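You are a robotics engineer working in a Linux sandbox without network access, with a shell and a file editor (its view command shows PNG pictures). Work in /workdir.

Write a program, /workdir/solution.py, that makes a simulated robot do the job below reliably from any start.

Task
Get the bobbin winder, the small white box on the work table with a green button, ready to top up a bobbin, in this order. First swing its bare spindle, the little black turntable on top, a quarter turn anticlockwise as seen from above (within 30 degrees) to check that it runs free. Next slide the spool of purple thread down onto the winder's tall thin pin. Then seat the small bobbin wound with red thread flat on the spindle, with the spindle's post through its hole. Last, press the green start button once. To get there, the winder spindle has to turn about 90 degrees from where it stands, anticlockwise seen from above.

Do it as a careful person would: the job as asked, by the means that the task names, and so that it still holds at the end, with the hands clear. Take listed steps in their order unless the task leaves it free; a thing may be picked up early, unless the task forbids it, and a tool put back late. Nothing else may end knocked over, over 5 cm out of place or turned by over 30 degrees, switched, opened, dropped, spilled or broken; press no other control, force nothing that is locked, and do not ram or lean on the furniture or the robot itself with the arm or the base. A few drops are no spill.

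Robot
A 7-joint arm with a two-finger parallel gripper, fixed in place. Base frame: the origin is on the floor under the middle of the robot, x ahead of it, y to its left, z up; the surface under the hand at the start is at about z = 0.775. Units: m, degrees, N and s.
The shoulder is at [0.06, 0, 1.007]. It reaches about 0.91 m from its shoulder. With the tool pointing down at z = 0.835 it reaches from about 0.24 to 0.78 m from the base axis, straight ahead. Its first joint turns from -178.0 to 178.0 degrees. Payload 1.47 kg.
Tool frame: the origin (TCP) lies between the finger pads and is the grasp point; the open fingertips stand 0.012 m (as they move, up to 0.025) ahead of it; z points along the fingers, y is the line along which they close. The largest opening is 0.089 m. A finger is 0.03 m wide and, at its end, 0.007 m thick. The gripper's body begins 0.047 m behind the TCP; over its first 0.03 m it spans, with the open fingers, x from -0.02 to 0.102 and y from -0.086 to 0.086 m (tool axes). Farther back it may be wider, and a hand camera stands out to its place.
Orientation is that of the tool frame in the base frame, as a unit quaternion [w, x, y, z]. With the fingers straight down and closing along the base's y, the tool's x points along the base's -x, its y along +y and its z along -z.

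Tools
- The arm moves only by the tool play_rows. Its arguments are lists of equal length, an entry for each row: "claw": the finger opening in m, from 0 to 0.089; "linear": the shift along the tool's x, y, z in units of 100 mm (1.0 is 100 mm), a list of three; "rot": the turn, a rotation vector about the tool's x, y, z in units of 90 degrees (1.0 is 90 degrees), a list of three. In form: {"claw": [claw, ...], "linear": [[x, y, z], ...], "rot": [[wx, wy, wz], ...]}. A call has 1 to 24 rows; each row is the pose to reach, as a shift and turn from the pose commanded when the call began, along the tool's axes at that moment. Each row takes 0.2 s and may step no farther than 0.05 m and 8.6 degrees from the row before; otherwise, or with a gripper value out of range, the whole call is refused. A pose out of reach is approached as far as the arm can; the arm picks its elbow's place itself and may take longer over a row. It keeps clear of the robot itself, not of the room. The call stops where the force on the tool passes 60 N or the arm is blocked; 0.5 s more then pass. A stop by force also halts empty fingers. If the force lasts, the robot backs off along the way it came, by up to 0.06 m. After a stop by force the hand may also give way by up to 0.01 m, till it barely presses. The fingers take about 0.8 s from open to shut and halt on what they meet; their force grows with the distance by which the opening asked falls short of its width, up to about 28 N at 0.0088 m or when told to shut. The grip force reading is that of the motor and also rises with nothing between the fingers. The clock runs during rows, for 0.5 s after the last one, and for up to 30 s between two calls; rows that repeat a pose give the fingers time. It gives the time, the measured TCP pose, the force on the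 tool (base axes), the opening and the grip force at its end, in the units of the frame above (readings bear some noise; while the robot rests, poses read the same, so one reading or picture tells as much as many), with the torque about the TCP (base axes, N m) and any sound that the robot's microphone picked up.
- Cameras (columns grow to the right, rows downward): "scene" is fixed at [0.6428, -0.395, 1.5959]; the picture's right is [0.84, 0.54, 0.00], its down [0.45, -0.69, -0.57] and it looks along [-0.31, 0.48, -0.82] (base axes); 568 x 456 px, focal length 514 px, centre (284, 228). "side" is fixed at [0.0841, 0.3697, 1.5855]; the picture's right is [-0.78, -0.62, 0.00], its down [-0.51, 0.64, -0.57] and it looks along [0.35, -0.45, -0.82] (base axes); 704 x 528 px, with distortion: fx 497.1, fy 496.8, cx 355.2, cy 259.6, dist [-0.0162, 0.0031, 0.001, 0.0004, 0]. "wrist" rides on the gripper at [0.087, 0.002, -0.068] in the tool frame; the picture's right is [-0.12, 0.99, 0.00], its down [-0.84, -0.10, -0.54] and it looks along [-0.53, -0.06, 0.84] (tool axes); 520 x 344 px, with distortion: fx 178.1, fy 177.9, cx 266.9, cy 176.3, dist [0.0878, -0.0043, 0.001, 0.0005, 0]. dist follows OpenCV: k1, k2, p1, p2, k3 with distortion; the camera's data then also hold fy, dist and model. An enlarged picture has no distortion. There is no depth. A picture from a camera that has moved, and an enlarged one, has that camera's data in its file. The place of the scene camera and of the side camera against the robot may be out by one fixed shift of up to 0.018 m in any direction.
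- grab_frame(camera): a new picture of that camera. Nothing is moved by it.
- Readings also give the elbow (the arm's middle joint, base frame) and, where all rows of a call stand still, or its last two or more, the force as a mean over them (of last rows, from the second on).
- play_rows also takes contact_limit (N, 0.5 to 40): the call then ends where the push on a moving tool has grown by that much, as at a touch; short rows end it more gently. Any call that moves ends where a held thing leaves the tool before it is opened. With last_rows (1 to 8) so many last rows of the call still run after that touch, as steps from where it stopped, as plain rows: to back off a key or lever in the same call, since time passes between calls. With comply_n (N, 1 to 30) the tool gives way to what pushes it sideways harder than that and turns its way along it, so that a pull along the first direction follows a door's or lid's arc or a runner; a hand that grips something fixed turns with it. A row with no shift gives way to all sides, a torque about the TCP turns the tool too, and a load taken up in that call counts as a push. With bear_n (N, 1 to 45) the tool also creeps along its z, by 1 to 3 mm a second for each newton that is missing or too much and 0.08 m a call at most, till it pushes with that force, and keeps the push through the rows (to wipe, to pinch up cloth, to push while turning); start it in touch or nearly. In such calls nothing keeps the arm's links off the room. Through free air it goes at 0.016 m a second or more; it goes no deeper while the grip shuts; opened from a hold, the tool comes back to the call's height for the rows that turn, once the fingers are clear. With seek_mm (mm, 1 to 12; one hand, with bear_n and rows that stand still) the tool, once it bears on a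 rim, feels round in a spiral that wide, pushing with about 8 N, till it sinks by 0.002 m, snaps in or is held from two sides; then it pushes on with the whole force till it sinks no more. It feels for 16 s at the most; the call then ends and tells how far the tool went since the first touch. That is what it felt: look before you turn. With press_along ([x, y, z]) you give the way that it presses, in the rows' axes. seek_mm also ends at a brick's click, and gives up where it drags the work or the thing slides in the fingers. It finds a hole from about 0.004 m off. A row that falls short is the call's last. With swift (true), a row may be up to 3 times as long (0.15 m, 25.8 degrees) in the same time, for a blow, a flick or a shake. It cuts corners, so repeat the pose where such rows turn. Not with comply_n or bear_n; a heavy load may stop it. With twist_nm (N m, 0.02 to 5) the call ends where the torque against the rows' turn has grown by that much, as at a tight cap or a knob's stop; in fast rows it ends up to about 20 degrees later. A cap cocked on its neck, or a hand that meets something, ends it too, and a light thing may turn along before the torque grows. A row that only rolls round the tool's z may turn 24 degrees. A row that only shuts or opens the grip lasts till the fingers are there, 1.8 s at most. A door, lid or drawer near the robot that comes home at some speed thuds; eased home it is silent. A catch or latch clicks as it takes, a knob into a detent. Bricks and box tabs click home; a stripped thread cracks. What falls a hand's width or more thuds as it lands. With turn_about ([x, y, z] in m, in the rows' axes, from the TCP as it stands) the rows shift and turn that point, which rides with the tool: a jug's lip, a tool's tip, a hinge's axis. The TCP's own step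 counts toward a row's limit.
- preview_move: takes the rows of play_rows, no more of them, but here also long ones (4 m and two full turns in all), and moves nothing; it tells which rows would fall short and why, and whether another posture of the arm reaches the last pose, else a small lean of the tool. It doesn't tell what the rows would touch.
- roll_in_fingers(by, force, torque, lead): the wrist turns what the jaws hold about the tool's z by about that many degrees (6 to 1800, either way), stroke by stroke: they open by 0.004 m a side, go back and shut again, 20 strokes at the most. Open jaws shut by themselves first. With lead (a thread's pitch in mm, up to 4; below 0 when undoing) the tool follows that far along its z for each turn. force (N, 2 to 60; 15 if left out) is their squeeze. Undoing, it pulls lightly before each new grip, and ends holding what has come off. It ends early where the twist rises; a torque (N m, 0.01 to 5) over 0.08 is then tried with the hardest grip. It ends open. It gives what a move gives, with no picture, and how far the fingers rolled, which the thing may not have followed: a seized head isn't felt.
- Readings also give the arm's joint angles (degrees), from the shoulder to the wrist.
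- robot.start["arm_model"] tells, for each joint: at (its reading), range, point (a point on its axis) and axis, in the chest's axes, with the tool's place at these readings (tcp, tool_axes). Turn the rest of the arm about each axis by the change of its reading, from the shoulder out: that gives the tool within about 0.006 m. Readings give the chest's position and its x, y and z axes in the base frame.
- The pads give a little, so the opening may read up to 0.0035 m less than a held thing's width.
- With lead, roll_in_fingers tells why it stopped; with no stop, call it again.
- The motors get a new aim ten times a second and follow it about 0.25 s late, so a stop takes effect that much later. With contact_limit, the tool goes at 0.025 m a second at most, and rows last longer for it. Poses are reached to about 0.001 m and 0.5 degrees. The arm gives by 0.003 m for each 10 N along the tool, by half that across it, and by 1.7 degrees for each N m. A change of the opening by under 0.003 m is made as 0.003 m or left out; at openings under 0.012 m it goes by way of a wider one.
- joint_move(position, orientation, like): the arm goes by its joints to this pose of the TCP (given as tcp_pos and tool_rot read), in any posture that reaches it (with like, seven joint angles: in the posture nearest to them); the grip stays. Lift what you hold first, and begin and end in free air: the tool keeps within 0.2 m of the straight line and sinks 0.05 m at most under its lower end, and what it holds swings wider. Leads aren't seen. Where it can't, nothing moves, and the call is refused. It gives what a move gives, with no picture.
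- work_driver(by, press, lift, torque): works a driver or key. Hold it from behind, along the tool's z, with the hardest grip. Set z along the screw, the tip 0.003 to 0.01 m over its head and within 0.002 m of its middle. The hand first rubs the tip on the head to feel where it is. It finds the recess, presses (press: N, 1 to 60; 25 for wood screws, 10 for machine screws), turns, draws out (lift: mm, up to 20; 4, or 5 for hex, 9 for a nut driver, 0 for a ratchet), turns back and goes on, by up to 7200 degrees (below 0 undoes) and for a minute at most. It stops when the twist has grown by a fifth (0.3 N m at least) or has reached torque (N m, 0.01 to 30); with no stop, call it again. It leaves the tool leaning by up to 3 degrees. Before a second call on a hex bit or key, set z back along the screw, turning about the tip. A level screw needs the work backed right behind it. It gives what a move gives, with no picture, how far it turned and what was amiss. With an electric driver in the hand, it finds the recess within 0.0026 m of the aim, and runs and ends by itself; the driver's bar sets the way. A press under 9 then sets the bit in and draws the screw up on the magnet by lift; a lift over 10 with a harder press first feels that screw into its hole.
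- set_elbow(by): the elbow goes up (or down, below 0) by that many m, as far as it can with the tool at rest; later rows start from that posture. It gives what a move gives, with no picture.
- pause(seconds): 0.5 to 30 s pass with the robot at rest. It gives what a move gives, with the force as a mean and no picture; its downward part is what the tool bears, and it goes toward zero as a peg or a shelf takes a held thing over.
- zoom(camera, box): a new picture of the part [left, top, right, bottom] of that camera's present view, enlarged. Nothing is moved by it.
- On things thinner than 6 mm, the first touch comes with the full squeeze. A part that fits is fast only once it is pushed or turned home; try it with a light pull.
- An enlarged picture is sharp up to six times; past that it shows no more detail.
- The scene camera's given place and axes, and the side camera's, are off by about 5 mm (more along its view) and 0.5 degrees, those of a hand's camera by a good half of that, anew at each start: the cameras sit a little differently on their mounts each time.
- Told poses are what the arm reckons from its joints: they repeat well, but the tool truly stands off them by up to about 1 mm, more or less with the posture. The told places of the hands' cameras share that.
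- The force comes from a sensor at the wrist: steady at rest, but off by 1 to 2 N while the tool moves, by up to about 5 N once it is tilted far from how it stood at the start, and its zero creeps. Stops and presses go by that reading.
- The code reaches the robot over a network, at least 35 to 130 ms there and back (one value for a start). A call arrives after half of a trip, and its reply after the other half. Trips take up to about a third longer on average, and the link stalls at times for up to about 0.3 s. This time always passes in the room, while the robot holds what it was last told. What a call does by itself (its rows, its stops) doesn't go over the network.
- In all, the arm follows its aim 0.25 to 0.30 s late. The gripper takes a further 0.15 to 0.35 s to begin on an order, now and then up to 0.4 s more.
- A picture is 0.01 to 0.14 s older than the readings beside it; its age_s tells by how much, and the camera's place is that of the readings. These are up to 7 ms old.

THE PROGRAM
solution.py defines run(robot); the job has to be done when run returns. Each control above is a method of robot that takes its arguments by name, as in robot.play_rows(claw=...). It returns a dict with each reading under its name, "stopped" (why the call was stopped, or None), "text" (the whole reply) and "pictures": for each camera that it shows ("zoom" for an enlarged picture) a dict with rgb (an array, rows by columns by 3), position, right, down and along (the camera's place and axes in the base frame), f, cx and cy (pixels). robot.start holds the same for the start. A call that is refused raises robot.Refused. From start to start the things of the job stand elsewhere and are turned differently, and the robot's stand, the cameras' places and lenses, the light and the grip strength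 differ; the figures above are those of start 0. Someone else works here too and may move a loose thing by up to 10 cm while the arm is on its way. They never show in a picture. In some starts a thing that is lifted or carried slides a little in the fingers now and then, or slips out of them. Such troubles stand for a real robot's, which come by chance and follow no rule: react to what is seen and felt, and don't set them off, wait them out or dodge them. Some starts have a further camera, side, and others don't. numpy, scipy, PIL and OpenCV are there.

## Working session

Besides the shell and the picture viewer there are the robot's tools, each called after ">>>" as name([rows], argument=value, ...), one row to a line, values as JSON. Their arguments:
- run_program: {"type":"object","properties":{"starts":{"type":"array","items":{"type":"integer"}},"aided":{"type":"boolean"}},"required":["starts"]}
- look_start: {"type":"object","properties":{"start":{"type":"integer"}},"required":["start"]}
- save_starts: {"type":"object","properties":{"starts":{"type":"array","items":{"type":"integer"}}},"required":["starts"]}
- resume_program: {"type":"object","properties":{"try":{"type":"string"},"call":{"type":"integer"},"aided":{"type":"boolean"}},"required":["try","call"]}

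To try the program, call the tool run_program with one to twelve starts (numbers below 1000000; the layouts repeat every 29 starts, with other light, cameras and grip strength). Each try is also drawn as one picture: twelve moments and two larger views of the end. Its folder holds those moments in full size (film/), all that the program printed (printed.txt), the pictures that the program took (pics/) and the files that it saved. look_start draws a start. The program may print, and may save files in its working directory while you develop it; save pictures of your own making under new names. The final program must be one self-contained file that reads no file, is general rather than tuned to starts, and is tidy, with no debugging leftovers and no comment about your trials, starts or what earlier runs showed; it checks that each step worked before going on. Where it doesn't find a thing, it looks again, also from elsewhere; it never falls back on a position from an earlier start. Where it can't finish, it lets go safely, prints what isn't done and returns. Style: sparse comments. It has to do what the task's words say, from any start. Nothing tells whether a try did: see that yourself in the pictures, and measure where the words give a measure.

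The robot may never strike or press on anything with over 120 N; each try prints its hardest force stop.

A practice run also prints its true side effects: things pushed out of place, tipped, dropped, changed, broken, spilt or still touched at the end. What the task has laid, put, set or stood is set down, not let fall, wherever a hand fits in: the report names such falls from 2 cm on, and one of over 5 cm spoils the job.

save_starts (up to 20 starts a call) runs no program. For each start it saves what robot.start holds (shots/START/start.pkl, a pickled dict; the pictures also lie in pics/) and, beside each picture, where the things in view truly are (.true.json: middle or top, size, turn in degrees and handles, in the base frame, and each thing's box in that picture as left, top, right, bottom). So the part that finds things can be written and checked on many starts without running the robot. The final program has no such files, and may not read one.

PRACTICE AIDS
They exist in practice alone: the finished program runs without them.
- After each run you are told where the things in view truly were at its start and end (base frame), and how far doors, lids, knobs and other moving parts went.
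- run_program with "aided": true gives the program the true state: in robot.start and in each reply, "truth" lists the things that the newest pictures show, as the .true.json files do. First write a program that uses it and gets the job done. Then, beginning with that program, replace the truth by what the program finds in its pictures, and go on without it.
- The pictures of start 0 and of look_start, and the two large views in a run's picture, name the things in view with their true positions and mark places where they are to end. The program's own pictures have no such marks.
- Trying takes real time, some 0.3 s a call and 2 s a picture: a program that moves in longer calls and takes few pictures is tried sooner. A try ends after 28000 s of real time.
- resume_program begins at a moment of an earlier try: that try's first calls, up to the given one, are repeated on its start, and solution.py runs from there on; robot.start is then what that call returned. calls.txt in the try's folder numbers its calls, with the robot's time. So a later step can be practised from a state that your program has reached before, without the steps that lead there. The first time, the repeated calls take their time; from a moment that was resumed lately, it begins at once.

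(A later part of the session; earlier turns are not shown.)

```bash
cd /workdir && ls && cat build.sh && wc -l src/*.py && cat src/b_motion.py
```

```text
bench.py
bench0.pkl
build.sh
d1.txt
d2.txt
dbg.py
dims.py
e1.py
e2.py
e3.py
explib.py
held.py
last.pkl
mkbench.py
mont.py
one.py
pics
rep.py
runs
short.sh
shots
show.py
show2.py
solution.py
src
src_v1
src_v2
src_v3
start0
sub.py
t0.py
t1.py
t10.py
t11.py
t12.py
t13.py
t14.py
t15.py
t16.py
t17.py
t18.py
t19.py
t2.py
t20.py
t3.py
t4.py
t5.py
t6.py
t7.py
t8.py
t9.py
tr.py
tv.sh
v0.py
x_bear.py
x_drop.py
x_noside.py
x_sing.py
x_unwind.py
cd /workdir; if [ "$1" = final ]; then cat src/a_vision.py src/b_motion.py src/c_job.py > solution.py; else cat src/a_vision.py src/b_motion.py src/c_job.py src/z_trace.py $1 > solution.py; fi; python3 -c "import solution" && wc -l solution.py
  450 src/a_vision.py
  316 src/b_motion.py
  489 src/c_job.py
  145 src/z_trace.py
 1400 total


# ---------------------------------------------------------------- moving

SHOULDER = np.array([0.06, 0.0, 1.007])
UPPER_ARM, FOREARM, WRIST, WRIST_OFFSET, ARM_RADIUS = 0.2977, 0.3512, 0.247, 0.076, 0.043
TIP, FINGER_HALF_WIDTH, WIDEST = 0.0255, 0.015, 0.089
TWISTS = range(-150, 151, 15)

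Option = namedtuple("Option", "cost poses opening")


class Held(namedtuple("Held", "part centre axis")):
    """A part between the fingers, in the tool's axes."""

    @classmethod
    def of(cls, fix, tool):
        axis = fix.axis @ tool.rot
        axis = unit(axis * ([0, 1, 0] if abs(axis[1]) > 0.7 else [1, 0, 1]))
        return cls(fix.part, (fix.centre - tool.pos) @ tool.rot * [1, 0, 1], axis)

    @property
    def width(self):
        return 2 * (self.part.half if self.axis[1] else self.part.radius)

    @property
    def up(self):
        return -self.axis if self.axis[2] > 0 else self.axis

    @property
    def foot(self):
        return self.centre - self.part.half * self.up

    @property
    def lean(self):
        """The tool's lean at which the part stands upright."""
        return 90.0 if self.axis[1] else bearing([-self.up[2], self.up[0]])

    @property
    def can_stand(self):
        return -42 < self.lean < 62

    @property
    def fits_peg(self):
        """Whether it can go onto a peg like this: not seen end on, and with the fingertips hardly below it."""
        return -42 < self.lean < 32 and (self.foot - TIP * UP) @ self.up + FINGER_HALF_WIDTH * abs(self.up[0]) < 0.006


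class Pose(namedtuple("Pose", "pos heading lean")):
    """A tool pose with level jaws: heading points to the camera's side, and lean lifts that side."""

    @classmethod
    def at(cls, point, twist, lean=0.0, offset=(0.0, 0.0, 0.0)):
        """The pose that puts the tool's point offset on point, headed twist away from the arm's direction."""
        pose = cls(point, bearing(point - SHOULDER) + twist, lean)
        return pose.moved(-pose.rot @ offset)

    @property
    def rot(self):
        (x, y, _), (cos, sin, _) = towards(self.heading), towards(self.lean)
        return np.array([[x * cos, y, x * sin], [y * cos, -x, y * sin], [sin, 0.0, -cos]])

    def moved(self, shift):
        return self._replace(pos=self.pos + shift)

    def back(self, distance):
        return self.moved(-distance * self.rot[:, 2])

    def between(self, other, share):
        return Pose(*(mine + (theirs - mine) * share for mine, theirs in zip(self, other)))

    def way_to(self, other):
        """The length of a move, with turns counted as lengths."""
        return max(norm(other.pos - self.pos), 0.004 * np.hypot(other.heading - self.heading, other.lean - self.lean))


class Arm:
    def __init__(self, robot):
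        self.robot = robot
        self.claw = WIDEST
        self.held = None
        self.read(robot.start)

    def read(self, reply):
        self.reply = reply
        self.pos = np.array(reply["tcp_pos"])
        self.rot = Rotation.from_quat(np.roll(reply["tool_rot"], -1)).as_matrix()
        self.width = reply["grip_width"]
        self.force = np.array(reply.get("mean force", reply["wrist_force"]))
        roughly = bearing(self.pos - SHOULDER) - reply["joint angles"][6]
        self.pose = Pose(self.pos, roughly + wrap(bearing(self.rot[:, 1]) + 90 - roughly),
                         bearing([-self.rot[2, 2], self.rot[2, 0]]))
        if self.held and ("left the tool" in str(reply["stopped"]) or self.width < self.claw + 0.002):
            name, self.held = self.held.part.name, None
            raise Failed(f"the {name} slipped out of the fingers")

    def rows(self, poses, pos, rot):
        turns = [np.zeros(3)]
        for pose in poses:
            turn = Rotation.from_matrix(rot.T @ pose.rot).as_rotvec(degrees=True) / 90
            turns.append(min(turn, turn - 4 * unit(turn), key=lambda same: norm(same - turns[-1])))
        return {"claw": [self.claw] * len(poses), "linear": [((pose.pos - pos) @ rot * 10).tolist() for pose in poses],
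                "rot": [turn.tolist() for turn in turns[1:]]}

    def can_follow(self, poses):
        stops = [self.pose] + poses
        rows = [a.between(b, share) for a, b in zip(stops, stops[1:])
                for share in np.linspace(0, 1, 2 + int(a.way_to(b) / 0.3))[1:]]
        try:
            return "fall short" not in self.robot.preview_move(**self.rows(rows, self.pos, self.rot))["text"]
        except self.robot.Refused:
            return False

    def try_move(self, goal, stride=None, **options):
        """Move in a straight line, easing in and out; tells whether the arm got there."""
        stride = stride or (0.022 if self.held else 0.03)
        count = int(1.5 * self.pose.way_to(goal) / stride) + 2
        poses = [self.pose.between(goal, t * t * (3 - 2 * t)) for t in np.arange(1, count + 1) / count] + [goal]
        base = self.pos, self.rot
        for first in range(0, len(poses), 24):
            chunk = poses[first:first + 24]
            self.read(self.robot.play_rows(**self.rows(chunk, *base), **options))
            if self.reply["stopped"]:
                return False
            base = chunk[-1].pos, chunk[-1].rot
        return self.pose.way_to(goal) < 0.015

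    def move(self, goal, stride=None, **options):
        if not self.try_move(goal, stride, **options):
            raise Failed(f"the arm did not get there ({self.reply['stopped'] or 'out of reach'})")

    def shift(self, *shifts):
        """Small shifts from the pose last commanded, which keeps up any push; then a rest."""
        linear = [(shift @ self.rot * 10).tolist() for shift in shifts + shifts[-1:] * 2]
        self.read(self.robot.play_rows(claw=[self.claw] * len(linear), linear=linear, rot=[[0, 0, 0]] * len(linear)))

    def grip(self, opening):
        if abs(opening - self.claw) > 1e-4:
            self.claw = float(opening)
            self.shift(np.zeros(3))

    def relax(self, rest):
        """Give way upward, then sideways, till the force is about back at rest."""
        for attempt in range(12):
            push = self.force - rest
            if push[2] > 2:
                self.shift(UP * max(0.0012, 0.0003 * push[2]))
            elif norm(push[:2]) > 0.9 and attempt < 8:
                aside = 0.00015 * push * [1, 1, 0]
                self.shift(aside - 0.0015 * UP, aside)

    def raise_elbow(self):
        """Put an elbow that has drifted aside back over the line from shoulder to wrist."""
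        aside = towards(bearing(self.pose.back(WRIST).pos - SHOULDER) + 90)
        if abs((self.reply["elbow"] - SHOULDER) @ aside) > 0.05 and abs(self.reply["joint angles"][6]) < 135:
            self.read(self.robot.set_elbow(by=0.2))

    def unwind(self):
        """High up in free air, bring an arm that has twisted itself back to its plain posture."""
        if np.abs(self.reply["joint angles"][2:5:2]).max() > 80:
            plain = [float(bearing(self.pos - SHOULDER)), -40, 0, 125, 0, 60, 0]
            self.read(self.robot.joint_move(position=self.reply["tcp_pos"], orientation=self.reply["tool_rot"],
                                            like=plain))

    def settle(self, point, offset, tolerance, detour=0.0):
        """Bring the tool's point offset to point. The arm drops tiny steps, but not those made by a detour."""
        for attempt in range(14 if detour else 3):
            miss = point - self.pos - self.rot @ offset
            if norm(miss[:2]) < tolerance * (1 + attempt / 12) and abs(miss[2]) < 0.001:
                break
            out = 0.75 * miss + detour * towards(self.pose.heading + 45 + 90 * attempt)
            self.shift(out, 0.75 * miss)


def hand_boxes(opening, held):
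    """The hand as rounded boxes in the tool's axes: middles, half sizes of their cores, radii and wanted gaps."""
    half = opening / 2
    boxes = [(-FINGER_HALF_WIDTH, FINGER_HALF_WIDTH, half + 0.007, TIP - 0.016, TIP, 0.0, 0.004),
             (-0.016, 0.016, half + 0.015, TIP - 0.04, TIP - 0.009, 0.0, 0.005),
             (-0.016, 0.016, half + 0.034, -0.047, TIP - 0.04, 0.005, 0.008),
             (-0.009, 0.009, 0.062 + 0.27 * opening, -0.085, -0.036, 0.005, 0.012),
             (-0.031, 0.035, 0.053, -0.12, -0.045, 0.012, 0.016),
             (-0.039, 0.039, 0.053, -0.19, -0.08, 0.02, 0.016),
             (-0.058, -0.02, 0.018, -0.12, -0.079, 0.0, 0.016),
             (0.07, 0.104, 0.018, -0.08, -0.057, 0.0, 0.018),
             (0.035, 0.115, 0.018, -0.13, -0.07, 0.0, 0.018),
             (-0.042, 0.042, 0.042, -0.31, -0.12, 0.042, 0.022)]
    if held:
        x, y, z = held.part.half * np.abs(held.axis) + held.part.radius * np.sqrt(1.0001 - held.axis ** 2)
        boxes.append((held.centre[0] - x, held.centre[0] + x, y, held.centre[2] - z, held.centre[2] + z, 0.0, 0.004))
    x0, x1, y, z0, z1, radii, gaps = np.array(boxes).T
    cores = np.stack([x1 - x0, 2 * y, z1 - z0], axis=1) / 2 - radii[:, None]
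    return np.stack([x0 + x1, 0 * y, z0 + z1], axis=1) / 2, cores, radii, gaps


def arm_links(pose):
    """The axes of wrist and forearm with the elbow up, and how surely the arm takes that posture."""
    along = pose.rot[:, 2]
    head = pose.back(WRIST).pos
    forearm = unit((head - SHOULDER) * [1, 1, 0])
    left = np.cross(UP, forearm)
    for _ in range(3):
        bend = np.cross(forearm, along)
        hinge = unit(bend + 0.15 * left)
        wrist = head + WRIST_OFFSET * np.cross(hinge, along)
        line, reach = unit(wrist - SHOULDER), norm(wrist - SHOULDER)
        cosine = (reach ** 2 + FOREARM ** 2 - UPPER_ARM ** 2) / (2 * reach * FOREARM)
        cos, sin, _ = towards(np.degrees(np.arccos(min(1.0, cosine))) + 12.75)
        forearm = cos * line - sin * unit(UP - line[2] * line)
    links = [(wrist - 0.04 * hinge, wrist + 0.04 * hinge), (wrist, wrist - 0.3 * forearm)]
    if not 0.2 < reach < 0.64 or bend @ left < -0.1 - 0.3 * norm(bend):
        return links, 0.0
    return links, 0.6 if norm(bend) < 0.3 else np.inf


def distance_to_line(points, one, other):
    share = np.clip((points - one) @ (other - one) / ((other - one) @ (other - one)), 0, 1)
    return norm(points - one - share[:, None] * (other - one), axis=1).min(initial=1.0)


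def solidify(points, table, cell):
    """Thin the points out, and take all that isn't high up as solid down to the table."""
    high = points[:, 2] > table + 0.23
    keys = np.round(points / cell).astype(int)
    keys[~high, 2] = 0
    order = np.argsort(-points[:, 2])
    kept = order[np.unique(keys[order], axis=0, return_index=True)[1]]
    below = (points[kept[~high[kept]]] - np.arange(0.015, 0.23, 0.015)[:, None, None] * UP).reshape(-1, 3)
    return np.concatenate([points[kept], below[below[:, 2] > table + 0.01]])


class Room:
    """What is in the hand's way: the table top and points on the things above it."""

    def __init__(self, table, points):
        self.table, self.points = table, points

    def without(self, fix):
        """The room less that part, whose points scatter most in height, and whatever it stands on."""
        offsets, aside = self.points - fix.centre, apart(self.points, fix.centre)
        offsets[:, 2] -= np.clip(offsets[:, 2], -0.01, 0.02)
        along = offsets @ fix.axis
        across = norm(offsets - np.outer(along, fix.axis), axis=1)
        scatter = 0.001 + 0.2 * (fix.part.radius + fix.part.half)
        own = (np.abs(along) < fix.part.half + scatter) & (across < fix.part.radius + scatter)
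        under = (self.points[:, 2] < fix.floor + 0.011 - 0.1 * aside) & (aside < 0.06)
        return Room(self.table, self.points[~own & ~under])

    def hides(self, point, eye, beyond=0.0):
        return distance_to_line(self.points[apart(self.points, point) > beyond], eye, point) < 0.008

    def clearance(self, pose, opening, held=None, margin=0.0):
        """The least gap round hand and arm, as a share of the gap that is wanted there."""
        links, sureness = arm_links(pose)
        if not sureness:
            return 0.0
        middles, cores, radii, gaps = hand_boxes(opening, held)
        rot = pose.rot
        free = 2 * (pose.pos[2] + middles @ rot[2] - cores @ np.abs(rot[2]) - radii - self.table)
        if not margin:
            free[0] = 1.0
        local = (self.points - pose.pos) @ rot
        local = local[(np.abs(local - [0.025, 0.0, -0.125]) < [0.135, 0.13, 0.22]).all(axis=1)]
        outside = np.maximum(np.abs(local[:, None] - middles) - cores, 0)
        free = np.minimum(free, np.sqrt(np.einsum("ijk,ijk->ij", outside, outside).min(axis=0, initial=1.0)) - radii)
        lowest = min(end[2] for link in links for end in link)
        tall = self.points[self.points[:, 2] > lowest - 0.12]
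        round_arm = min(lowest - self.table, *(distance_to_line(tall, *link) for link in links)) - ARM_RADIUS
        return min((free / (gaps + margin)).min(), round_arm / (0.045 + margin), sureness)

    def ranked(self, options, held):
        """The options that have room, by their cost and their lack of room."""
        heap = [(option.cost, index, False) for index, option in enumerate(options)]
        heapq.heapify(heap)
        while heap:
            cost, index, checked = heapq.heappop(heap)
            if checked:
                yield options[index]
                continue
            room = 1.5
            for pose in reversed(options[index].poses):
                room = min(room, self.clearance(pose, options[index].opening, held)) if room > 0.3 else room
            if room > 0.3:
                heapq.heappush(heap, (cost + 3 * (1.5 / room - 1), index, True))

    def route(self, start, goal, opening, held):
        """A short free way with up to two corners, or None; a held part is kept low."""
        def room_at(pose):
            return self.clearance(pose, opening, held, margin=0.01)

        def free(i, j):
            if (i, j) not in known:
                count = int(stops[i].way_to(stops[j]) / 0.018) + 1
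                spread = sorted(range(1, count), key=lambda k: -(k & -k))
                known[i, j] = all(room_at(stops[i].between(stops[j], k / count)) >= need for k in spread)
            return known[i, j]

        def cost(a, b):
            height = (a.pos[2] + b.pos[2]) / 2 - self.table
            return (a.way_to(b) + norm(a.pos - b.pos) + 0.05 * (a is not b)) * (height if held else 1.0)

        need, known, stops = max(0.05, min(1.0, 0.85 * room_at(start), 0.85 * room_at(goal))), {}, [start, goal]
        if free(0, 1):
            return [goal]
        asides = [np.zeros(3)] + [0.11 * towards(bearing(goal.pos) + angle) for angle in range(0, 360, 90)]
        heights = (max(start.pos[2], goal.pos[2]), self.table + 0.22, self.table + 0.33, self.table + 0.45)
        for share, aside, z, end in itertools.product((0.0, 0.5, 1.0), asides, heights, (start, goal)):
            via = end._replace(pos=start.between(goal, share).pos * [1, 1, 0] + aside * (1 + (share == 0.5)) + z * UP)
            if abs(via.heading - bearing(via.pos - SHOULDER)) < 168 and room_at(via) >= need:
                stops.append(via)
        pairs = sorted(itertools.product(range(len(stops)), repeat=2), key=lambda pair: (
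            cost(start, stops[pair[0]]) + cost(stops[pair[0]], stops[pair[1]]) + cost(stops[pair[1]], goal)))
        for i, j in pairs:
            if free(0, i) and free(j, 1) and free(i, j):
                return [stops[k] for k in dict.fromkeys((i, j)) if k > 1] + [goal]
        return None
```

```bash
cd /workdir && cat src/c_job.py
```

```text
# ---------------------------------------------------------------- the job

ATTEMPTS = 12
SPARE, STAND_OFF, LIFT = 0.014, 0.065, 0.03
LEANS = (0, 12, -12, 18, -18, 24, -24, -35, 55)
PECKS = (0, 1, -1, 1j, -1j, 0, 2, -2, 1.4 + 1.4j, -1.4 - 1.4j, 1.4 - 1.4j, -1.4 + 1.4j)


class Winder(namedtuple("Winder", "hub turn")):
    """The top of the spindle's disc, and how the winder is turned, as a complex factor."""

    def point(self, place, height):
        return self.hub + [(place * self.turn).real, (place * self.turn).imag, height]

    def best_heading(self, place):
        """The heading with which a hand over that place sees both spindle and button."""
        return np.angle((BUTTON_PLACE / 2 - place) * self.turn, deg=True)


def grasps(fix, room, heading, attempt):
    """Ways to grip the part near that heading; best are those that take it straight onto its peg, right way up."""
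    height, options = fix.centre[2] - fix.floor, []
    twists = range(-161, 162, 7) if attempt else range(-150, 151, 10)
    if fix.tilt > 8:
        twists = [wrap(bearing(fix.axis) + turn - bearing(fix.centre - SHOULDER))
                  for turn in range(0, 360, 90 if fix.tilt > 70 else 180)]
    for twist, lean in itertools.product([twist for twist in twists if abs(twist) < 162], LEANS):
        centred = Pose.at(fix.centre, twist, lean)
        held = Held.of(fix, centred)
        upside_down = fix.part is SPOOL and held.axis[2] > 0
        cost = abs(held.lean) / 20 + 6 * upside_down if held.can_stand else 7 + attempt
        cost += abs(wrap(centred.heading - heading)) / 240 + abs(lean) / 20
        cost += 2 * room.hides(fix.centre, fix.centre + centred.rot @ [0.09, 0.0, -0.09])
        cos, sin, _ = towards(lean)
        for aside in (0.0, -0.005, 0.005, -0.009, 0.009):
            deepest = (height - 0.0015 - FINGER_HALF_WIDTH * abs(sin) - aside * sin) / cos
            for bite in {min(bite, deepest) for bite in (0.012, 0.002, -0.008)}:
                if bite > (-0.009 if height > 0.02 else 0.0015):
                    held = held._replace(centre=np.array([aside, 0.0, TIP - bite]))
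                    pose = centred.moved(-centred.rot @ held.centre)
                    poses = [pose.back(STAND_OFF), pose.back(STAND_OFF / 2), pose, pose.moved(LIFT * UP)]
                    options += [Option(cost + 70 * abs(aside) - 60 * bite - 50 * spare + 1.5 * (not held.fits_peg),
                                       poses, held.width + spare) for spare in (SPARE, SPARE / 2)]
    return options


class Job:
    def __init__(self, robot):
        self.robot = robot
        self.arm = Arm(robot)
        self.eyes = Eyes(robot, self.arm)
        self.table, self.points = ROUGH_TABLE_HEIGHT, np.zeros((0, 3))
        self.winder, self.pin_place, self.calibrated = None, PIN_PLACE, False
        self.turned, self.seated, self.pressed = 0.0, [], False
        self.release = None

    # Getting about

    def room(self, working_at=None):
        """The obstacles, less the winder's own top round the place of work."""
        points = self.points
        if self.winder:
            pin = self.winder.point(self.pin_place, DECK)
            radius, top = (SPOOL.radius, 2 * SPOOL.half) if SPOOL in self.seated else (PIN_RADIUS, PIN_TOP - DECK)
            points = np.vstack([points] + [pin + circle(radius, z, 12)[0] for z in np.linspace(0, top, 5)])
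        if working_at is not None:
            points = points[(apart(points, working_at) > 0.038) | (points[:, 2] > self.winder.hub[2] + 0.08)]
        return Room(self.table, points)

    def go_to_best(self, options, room):
        """Go to the first pose of the best option that has a free way and is in reach."""
        arm, barred = self.arm, []
        for option in itertools.takewhile(lambda _: len(barred) < 20, room.ranked(options, arm.held)):
            if any(option.poses[0].way_to(pose) < 0.035 for pose in barred):
                continue
            opening = arm.width if arm.held else min(arm.claw, option.opening)
            route = self.room().route(arm.pose, option.poses[0], opening, arm.held)
            if route and arm.can_follow(route + option.poses[1:]):
                arm.grip(min(arm.claw, opening))
                for pose in route:
                    arm.move(pose)
                if not arm.held:
                    arm.grip(option.opening)
                    arm.raise_elbow()
                return option
            barred.append(option.poses[0])
        raise Failed("there is no room for the hand")

    def hover(self, point, height, heading, lean=0.0):
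        """Go where the hand camera sees the point from the side, with about that heading."""
        room, options = self.room(), []
        for twist, aside, higher in itertools.product(TWISTS, (0.0, 0.05), (0.0, 0.05)):
            pose = Pose.at(point, twist, lean, (-aside, 0.0, height + higher))
            hidden = room.hides(point, pose.pos + pose.rot @ self.eyes.lens_place, beyond=0.035)
            cost = abs(wrap(pose.heading - heading)) / 90 + 15 * (aside + higher) + 2 * hidden
            options.append(Option(cost, [pose, pose.moved(-0.015 * UP)], 0.04))
        self.go_to_best(options, room)

    def overlook(self, point):
        """Go high up, where the hand camera looks down at the point."""
        reach = np.clip(norm(point[:2]), 0.42, 0.52)
        lean = 32 + np.clip(bearing([0.56, norm(point[:2]) - reach]), -20, 0)
        station = Pose.at(towards(bearing(point)) * reach + (self.table + 0.56) * UP, 0, lean, self.eyes.lens_place)
        self.go_to_best([Option(0, [station], WIDEST)], self.room())
        with suppress(self.robot.Refused):
            self.arm.unwind()
        return station

    def descend(self, pose, release):
        """Go down to the work by feel; release is the opening with which to come away."""
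        self.release = release
        self.arm.move(pose, contact_limit=7)

    def withdraw(self):
        """Come away from the work: upward with a held part, else along the opened fingers."""
        arm = self.arm
        if arm.held:
            arm.move(arm.pose.moved(LIFT * UP), 0.012)
        else:
            arm.grip(self.release)
            arm.move(arm.pose.back(STAND_OFF), 0.015)
        self.release = None

    def push_down(self, floor, force, step=0.0022):
        """Push down in short steps till the hand stalls or passes floor, then ease off; tells if anything clicked."""
        arm, clicked = self.arm, False
        arm.shift(np.zeros(3))
        rest, top = arm.force, arm.pos[2]
        for _ in range(60):
            before = arm.pos[2]
            arm.shift(-UP * np.clip(min(top - before, before - floor) - 0.006, step, 3 * step))
            push = (arm.force - rest)[2]
            if "click" in str(arm.reply.get("heard")):
                clicked, force = True, push + 6
            enough = 6 if arm.held and arm.pos[2] < floor + 0.004 else force
            stalled = before - arm.pos[2] < 0.14 * step
            if push > (enough if stalled else 46) or arm.pos[2] < floor or arm.reply["stopped"]:
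                break
        if arm.held:
            arm.relax(rest)
        return clicked

    def press_on(self, point, depth, force):
        """Press down on the point with shut fingers, by that depth at most; tells whether it clicked."""
        poses = [Pose.at(point, twist, 0.0, (0.0, 0.0, TIP + 0.003)) for twist in TWISTS]
        options = [Option(abs(pose.heading - self.arm.pose.heading) / 90,
                          [pose.back(0.025), pose, pose.back(-0.003 - depth), pose.back(STAND_OFF)], 0.0)
                   for pose in poses]
        pose = self.go_to_best(options, self.room(point)).poses[1]
        self.arm.settle(pose.pos, np.array([0.0, 0.0, 0.025]), 0.001)
        self.descend(pose, 0.0)
        return self.push_down(point[2] + TIP - depth, force, 0.0012)

    # Finding things

    def survey(self, point):
        """Map the obstacles, finely round the point; returns a view of it from above."""
        station, wide, close = self.overlook(point), [], []
        for aside in [np.zeros(3)] + [0.065 * towards(station.heading + angle) for angle in (180, 90, 0, -90)]:
            self.arm.move(station.moved(aside))
            wide.append(self.eyes.whole())
            close.append(self.eyes.close_up(point, 0.13))
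        if not all(close):
            raise Failed("the place is out of the hand camera's view")
        coarse, fine = stereo_points(wide, self.table, -0.1), stereo_points(close, self.table, self.table - 0.15)
        coarse = coarse[coarse[:, 2] > self.table + np.where(apart(coarse, point) > 0.09, 0.022, 0.07)]
        tall = self.points[self.points[:, 2] > self.table + 0.2]
        self.points = np.vstack([solidify(np.vstack([coarse, tall]), self.table, 0.012),
                                 solidify(fine[fine[:, 2] > self.table + 0.007], self.table, 0.003)])
        return close[0]

    def search(self, part, near):
        """Cameras and places that may show the part: from here, in enlarged tiles, then from elsewhere."""
        grid = np.array([(x, y, near[2]) for x in np.arange(-0.2, 0.9, 0.22) for y in np.arange(-0.77, 0.8, 0.22)])
        tiles = sorted(grid[np.abs(norm(grid[:, :2], axis=1) - 0.53) < 0.33], key=lambda tile: apart(tile, near))[:11]
        for swing in (None, -55, 0, 55):
            if swing is not None:
                self.overlook(0.45 * towards(bearing(near) + swing))
            for tile, camera in itertools.product([None, near] + tiles, self.eyes.names):
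                view = self.eyes.whole(camera) if tile is None else self.eyes.close_up(tile, 0.14, camera)
                for place in likely_places(view, part, near[2])[:3] if view else ():
                    yield camera, place

    def see_winder(self, view, near, within):
        """Take the winder's place from its start button and its spindle, bare or not; tells whether both show."""
        button = view and locate(view, BUTTON, near, within)
        for mark in (DISC, BOBBIN) if button else ():
            spindle = locate(view, mark, button.at_height(near[2]), abs(BUTTON_PLACE), [UP])
            if not spindle:
                continue
            z = self.table - FOOT if self.calibrated else spindle.floor
            hub = spindle.at_height(z + mark.half) - mark.half * UP
            turn = complex(*(button.at_height(z + BUTTON_TOP) - hub)[:2]) / BUTTON_PLACE
            if abs(abs(turn) - 1) < 0.12:
                self.winder, self.table = Winder(hub, turn), z + FOOT
                return True
        return False

    def find_winder(self):
        near = self.winder.hub if self.winder else np.array([0.55, 0.0, self.table - FOOT])
        for camera, place in self.search(BUTTON, near):
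            if self.see_winder(self.eyes.close_up(place, 0.08, camera), place, 0.02):
                place = self.winder.point(BUTTON_PLACE, BUTTON_TOP)
                self.see_winder(self.survey(place), place, 0.12)
                return
        raise Hopeless("the winder is nowhere to be seen")

    def stand_over(self, place, height):
        """Hover over that place on the winder and sight the winder afresh; returns the place."""
        for aside in (0, 45, 0, -45, 0):
            point, middle = self.winder.point(place, height), self.winder.point(BUTTON_PLACE / 2, BUTTON_TOP)
            self.hover(point, 0.085, self.winder.best_heading(place) + aside)
            if any(self.see_winder(self.eyes.close_up(middle, radius), middle, radius) for radius in (0.05, 0.13)):
                if apart(self.winder.point(place, height), point) < 0.015:
                    return self.winder.point(place, height)
                self.survey(self.winder.point(BUTTON_PLACE, BUTTON_TOP))
            elif aside:
                self.find_winder()
        raise Failed("the winder doesn't show from close by")

    def calibrate(self):
        """View the spindle from all round, which gives its height and the hand camera's true pose."""
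        hub, fixes, tools = self.stand_over(0, 0.0), [], []
        for twist, lean, height in ((-140, 0, 0.07), (-90, 25, 0.08), (-50, 0, 0.07), (0, 0, 0.16),
                                    (50, 0, 0.07), (90, 25, 0.08), (140, 0, 0.07)):
            self.hover(hub, height, bearing(hub - SHOULDER) + twist, lean)
            fix = self.eyes.look_for(DISC, hub, 0.012)
            if fix:
                fixes.append(fix)
                tools.append(self.arm.rot)
            elif self.eyes.look_for(DISC, hub, 0.11):
                raise Failed("the winder is no longer where it was")
        if len(fixes) < 5:
            raise Failed("the spindle doesn't show from all round")
        self.eyes.mount, hub = solve_mount(fixes, tools)
        self.table, self.calibrated = hub[2] + FOOT, True

    def measure_pin(self):
        tip = self.stand_over(self.pin_place, PIN_TOP)
        foot, views = self.winder.point(self.pin_place, DECK), []
        for aside in (0, -70):
            self.hover(tip, 0.055, bearing(self.winder.hub - tip) + aside)
            views.append(self.eyes.close_up((foot + tip) / 2, 0.035))
        pin = locate_pin(views, foot)
        if pin is not None:
            self.pin_place = complex(*(pin - self.winder.hub)[:2]) / self.winder.turn

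    def inspect(self, part, place, heading):
        """Find the part with the hand camera from close by."""
        for aside in (0, 110, -110):
            self.hover(place, 0.11, heading + aside)
            fix = self.eyes.look_for(part, place, 0.04) or self.eyes.look_for(part, place, 0.12)
            fix = fix and self.eyes.look_for(part, fix.centre, 0.008)
            if fix and fix.match > 0.48:
                return fix
        return None

    def find(self, part, near, heading):
        """Find the loose part, with the obstacles round it mapped."""
        tried = []
        for camera, place in self.search(part, near * [1, 1, 0] + (self.table + part.half) * UP):
            fix = all(apart(place, other) > 0.02 for other in tried) and self.eyes.look_for(part, place, 0.02, camera)
            for _ in range(3 if fix else 0):
                place = fix.at_height(max(fix.centre[2], self.table + min(part.half, part.radius)))
                self.survey(place)
                fix = self.inspect(part, place, heading)
                if not fix:
                    tried.append(place)
                    self.overlook(0.45 * towards(bearing(place) - 55))
                    break
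                if apart(fix.centre, place) < 0.04 and (apart(self.points, fix.centre) < part.radius + part.half).any():
                    return fix
        raise Hopeless(f"the {part.name} is nowhere to be seen")

    def look_at_held(self):
        """See how the part sits in the fingers; tells whether it has slid."""
        arm, old = self.arm, self.arm.held
        axes = [arm.rot @ Rotation.from_euler("y", angle, degrees=True).apply(old.axis)
                for angle in sorted(range(-75, 91, 15), key=abs)]
        fix = self.eyes.look_again(old.part, arm.pos + arm.rot @ old.centre, axes)
        if not fix:
            return False
        new = Held.of(fix, arm)
        slid = norm(new.foot - old.foot) > 0.06 * old.part.radius or abs(new.lean - old.lean) > 3
        arm.held = new if slid else Held(old.part, (old.centre + new.centre) / 2, unit(old.axis + new.axis))
        return slid

    # Handling the parts

    def pick_up(self, fix, heading, attempt):
        arm, part, room = self.arm, fix.part, self.room().without(fix)
        option = self.go_to_best(grasps(fix, room, heading, attempt), room)
        pose = option.poses[2]
        for stand_off in (STAND_OFF, 0.0):
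            seen = self.eyes.look_again(part, fix.centre, [fix.axis, -fix.axis]) or (None if stand_off else fix)
            if not seen or norm(seen.centre - fix.centre) > 0.006 or abs(seen.axis @ fix.axis) < 0.96:
                raise Failed(f"the {part.name} is no longer where it was")
            pose, fix = pose.moved(seen.centre - fix.centre), seen
            if stand_off:
                arm.settle(pose.pos, np.array([0.0, 0.0, stand_off]), 0.0006, detour=0.003)
                self.descend(pose, option.opening)
        held = Held.of(fix, arm)
        arm.grip(held.width - 0.009)
        if abs(arm.width - held.width) > 0.004:
            raise Failed(f"the fingers missed the {part.name}")
        arm.held, self.points = held, Room(self.table, self.points).without(fix).points
        self.withdraw()

    def set_down(self):
        """Lower the held part till it rests on what is under it, and let go."""
        arm = self.arm
        self.release = arm.width + SPARE
        if arm.try_move(arm.pose.moved((self.table + 0.01 - arm.pos[2]) * UP), 0.004, contact_limit=4):
            raise Failed(f"there is nothing under the {arm.held.part.name}")
        arm.held = None
        self.withdraw()

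    def set_aside(self):
        """Set the held part down on a free spot before the winder: upright, or else lying crosswise to the arm."""
        room, held, options = self.room(), self.arm.held, []
        leans = [(held.lean - np.copysign(90, held.lean), 12)] + [(held.lean, 0)] * bool(held.can_stand)
        for nearer, swing in itertools.product((0.13, 0.18, 0.23), range(-12, 13, 6)):
            spot = (norm(self.winder.hub[:2]) - nearer) * towards(bearing(self.winder.hub) + swing)
            crowding = 0.2 / (apart(room.points, spot).min() + 0.001)
            for twist, (lean, cost) in itertools.product(TWISTS, leans):
                pose = Pose.at(spot + (self.table + 0.033) * UP, twist, lean, held.centre)
                cost += 2 * abs(pose.rot @ held.axis @ unit(spot)) + abs(pose.heading - self.arm.pose.heading) / 360
                options.append(Option(cost + crowding, [pose.moved(0.015 * UP), pose, pose.back(STAND_OFF)],
                                      held.width + SPARE))
        self.go_to_best(options, room)
        self.set_down()

    def line_up(self, point, tolerance):
        """Hold the part upright with the middle of its underside at the point."""
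        arm = self.arm
        for _ in range(5):
            lean = arm.held.lean if abs(arm.held.lean) > 2 else 0.0
            pose = Pose.at(point, arm.pose.heading - bearing(point - SHOULDER), lean, arm.held.foot)
            if arm.pose.way_to(pose) < 0.006 or arm.try_move(pose, contact_limit=5):
                arm.settle(point, arm.held.foot, tolerance, detour=0.003)
                if not self.look_at_held():
                    return
            arm.shift(0.006 * UP)
            self.look_at_held()
        raise Failed(f"the {arm.held.part.name} can't be lined up")

    def peg_of(self, part):
        """The place of its peg on the winder, and the heights of the peg's top and foot."""
        return (self.pin_place, PIN_TOP, DECK) if part is SPOOL else (0, POST_TOP, 0.0)

    def slide_on(self):
        """Put the held part over its peg, push it down and let go."""
        arm, part = self.arm, self.arm.held.part
        place, top, foot = self.peg_of(part)
        if not arm.held.fits_peg:
            raise Failed(f"the {part.name} needs another grip")
        tip, options = self.stand_over(place, top), []
        self.look_at_held()
        for twist in TWISTS:
            home = Pose.at(self.winder.point(place, foot), twist, arm.held.lean, arm.held.foot)
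            poses = [home.moved((top - foot + 0.02) * UP), home, home.back(STAND_OFF)]
            options.append(Option(abs(home.heading - arm.pose.heading) / 90, poses, arm.width + SPARE))
        self.release = self.go_to_best(options, self.room(tip)).opening
        play = part.rings[0][0] - PIN_RADIUS
        for index, peck in enumerate(PECKS):
            aim = tip + play * abs(peck) * towards(arm.pose.heading + np.angle(peck, deg=True))
            self.line_up(aim + 0.003 * UP, 0.35 * play)
            touch = (tip - arm.rot @ arm.held.foot)[2]
            self.push_down(touch - (top - foot) - 0.003, 10 if peck else 30 if index else 18)
            if arm.pos[2] < touch - 0.003:
                arm.held = None
                self.withdraw()
                return
            arm.shift((touch + 0.003 - arm.pos[2]) * UP)
        raise Failed(f"the {part.name} doesn't go over its peg")

    def gap_under(self, fix):
        """How far the part sits above the foot of its peg, or None if it isn't on the peg."""
        if not fix:
            return None
        place, top, foot = self.peg_of(fix.part)
        seat = self.winder.point(place, foot + fix.part.half)
        gap = fix.centre[2] - seat[2]
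        return gap if apart(fix.centre, seat) < 0.005 and fix.tilt < 20 and gap < top - foot - 0.0015 else None

    def look_at_seat(self, part):
        place, _, foot = self.peg_of(part)
        seat = self.winder.point(place, foot + part.half)
        return self.eyes.look_for(part, seat, 0.015) or self.inspect(part, seat, self.arm.pose.heading)

    # The steps

    def turn_spindle(self, attempt):
        arm = self.arm
        if not attempt:
            arm.try_move(arm.pose.moved((self.table + 0.42 - arm.pos[2]) * UP))
        if not self.calibrated:
            self.find_winder()
            self.calibrate()
            self.measure_pin()
        hub, grip, options = self.stand_over(0, 0.0), np.array([0.0, 0.0, TIP + 0.0035]), []
        for twist in range(TWISTS[0], TWISTS[-1] - 89, 15):
            sweep = [Pose.at(hub, twist + angle, 0.0, grip) for angle in range(0, 91, 18)]
            options.append(Option(abs(sweep[0].heading - arm.pose.heading) / 180,
                                  [sweep[0].back(0.03), *sweep, sweep[-1].back(STAND_OFF)], 0.03))
        self.descend(self.go_to_best(options, self.room(hub)).poses[1], 0.03)
        disc = self.eyes.look_for(DISC, hub, 0.008)
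        if not disc or apart(disc.at_height(hub[2]), hub) > 0.005:
            raise Failed("the spindle is not between the fingers")
        arm.settle(disc.at_height(hub[2]), grip, 0.0004, detour=0.003)
        arm.grip(0.0)
        if not 0.002 < arm.width < 0.008:
            raise Failed("the fingers missed the spindle's post")
        before = arm.pose
        arm.try_move(before._replace(heading=before.heading + 90 - self.turned), twist_nm=0.3)
        self.turned += arm.pose.heading - before.heading
        self.withdraw()
        if abs(self.turned - 90) > 10:
            raise Failed("the spindle doesn't run free")

    def put_on(self, part, attempt):
        place, _, foot = self.peg_of(part)
        heading = self.winder.best_heading(place) + (0, 0, 100, -100)[attempt % 4]
        fix = self.find(part, self.arm.pos if attempt else 0.7 * self.winder.hub, heading)
        if fix.floor > self.table + 0.035:
            self.stand_over(0, POST_TOP)
        if self.gap_under(fix) is None:
            self.pick_up(fix, heading, attempt)
            self.slide_on()
            fix = self.look_at_seat(part)
        gap = self.gap_under(fix)
        if gap is not None and gap > 0.0015:
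            self.press_on(self.winder.point(place, foot + gap + 2 * part.half), gap + 0.003, 20 + 8 * min(attempt, 3))
            self.withdraw()
            gap = self.gap_under(self.look_at_seat(part))
        if gap is None or gap > 0.002:
            raise Failed(f"the {part.name} is not down on its seat")
        self.seated.append(part)

    def press_start(self, attempt):
        if not self.pressed:
            self.stand_over(0, POST_TOP)
            self.pressed = self.press_on(self.winder.point(BUTTON_PLACE, BUTTON_TOP), 0.007, 44)
            self.withdraw()
        if not self.pressed:
            raise Hopeless("the start button gave no click")

    def recover(self):
        """Come away from the work with empty fingers, and let what has fallen come to rest."""
        arm, troubles = self.arm, (Failed, self.robot.Refused)
        with suppress(*troubles):
            if self.release is not None:
                self.withdraw()
            if arm.held:
                self.set_aside()
        with suppress(*troubles):
            if arm.held:
                self.set_down()
        with suppress(*troubles):
            arm.read(self.robot.pause(seconds=3))
            room, low, higher = self.room(), arm.pos[2] < self.table + 0.35, arm.pose.moved(0.06 * UP)
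            if low and room.clearance(higher, arm.claw) >= room.clearance(arm.pose, arm.claw):
                arm.move(higher, contact_limit=5)

    def do(self, name, step):
        for attempt in range(ATTEMPTS):
            try:
                step(attempt)
                return True
            except (Failed, self.robot.Refused) as trouble:
                print(f"Trying to {name}: {trouble}.")
                self.recover()
                if isinstance(trouble, Hopeless) or self.arm.held:
                    break
        return False


def run(robot):
    job = Job(robot)
    steps = {"turn the spindle": job.turn_spindle,
             "slide the spool onto the pin": lambda attempt: job.put_on(SPOOL, attempt),
             "seat the bobbin": lambda attempt: job.put_on(BOBBIN, attempt),
             "press the start button": job.press_start}
    left = list(itertools.dropwhile(lambda name: job.do(name, steps[name]), steps))
    with suppress(Failed, robot.Refused):
        job.overlook(job.arm.pos)
    print(f"Not done: {', '.join(left)}." if left else "The winder is ready and started.")
```

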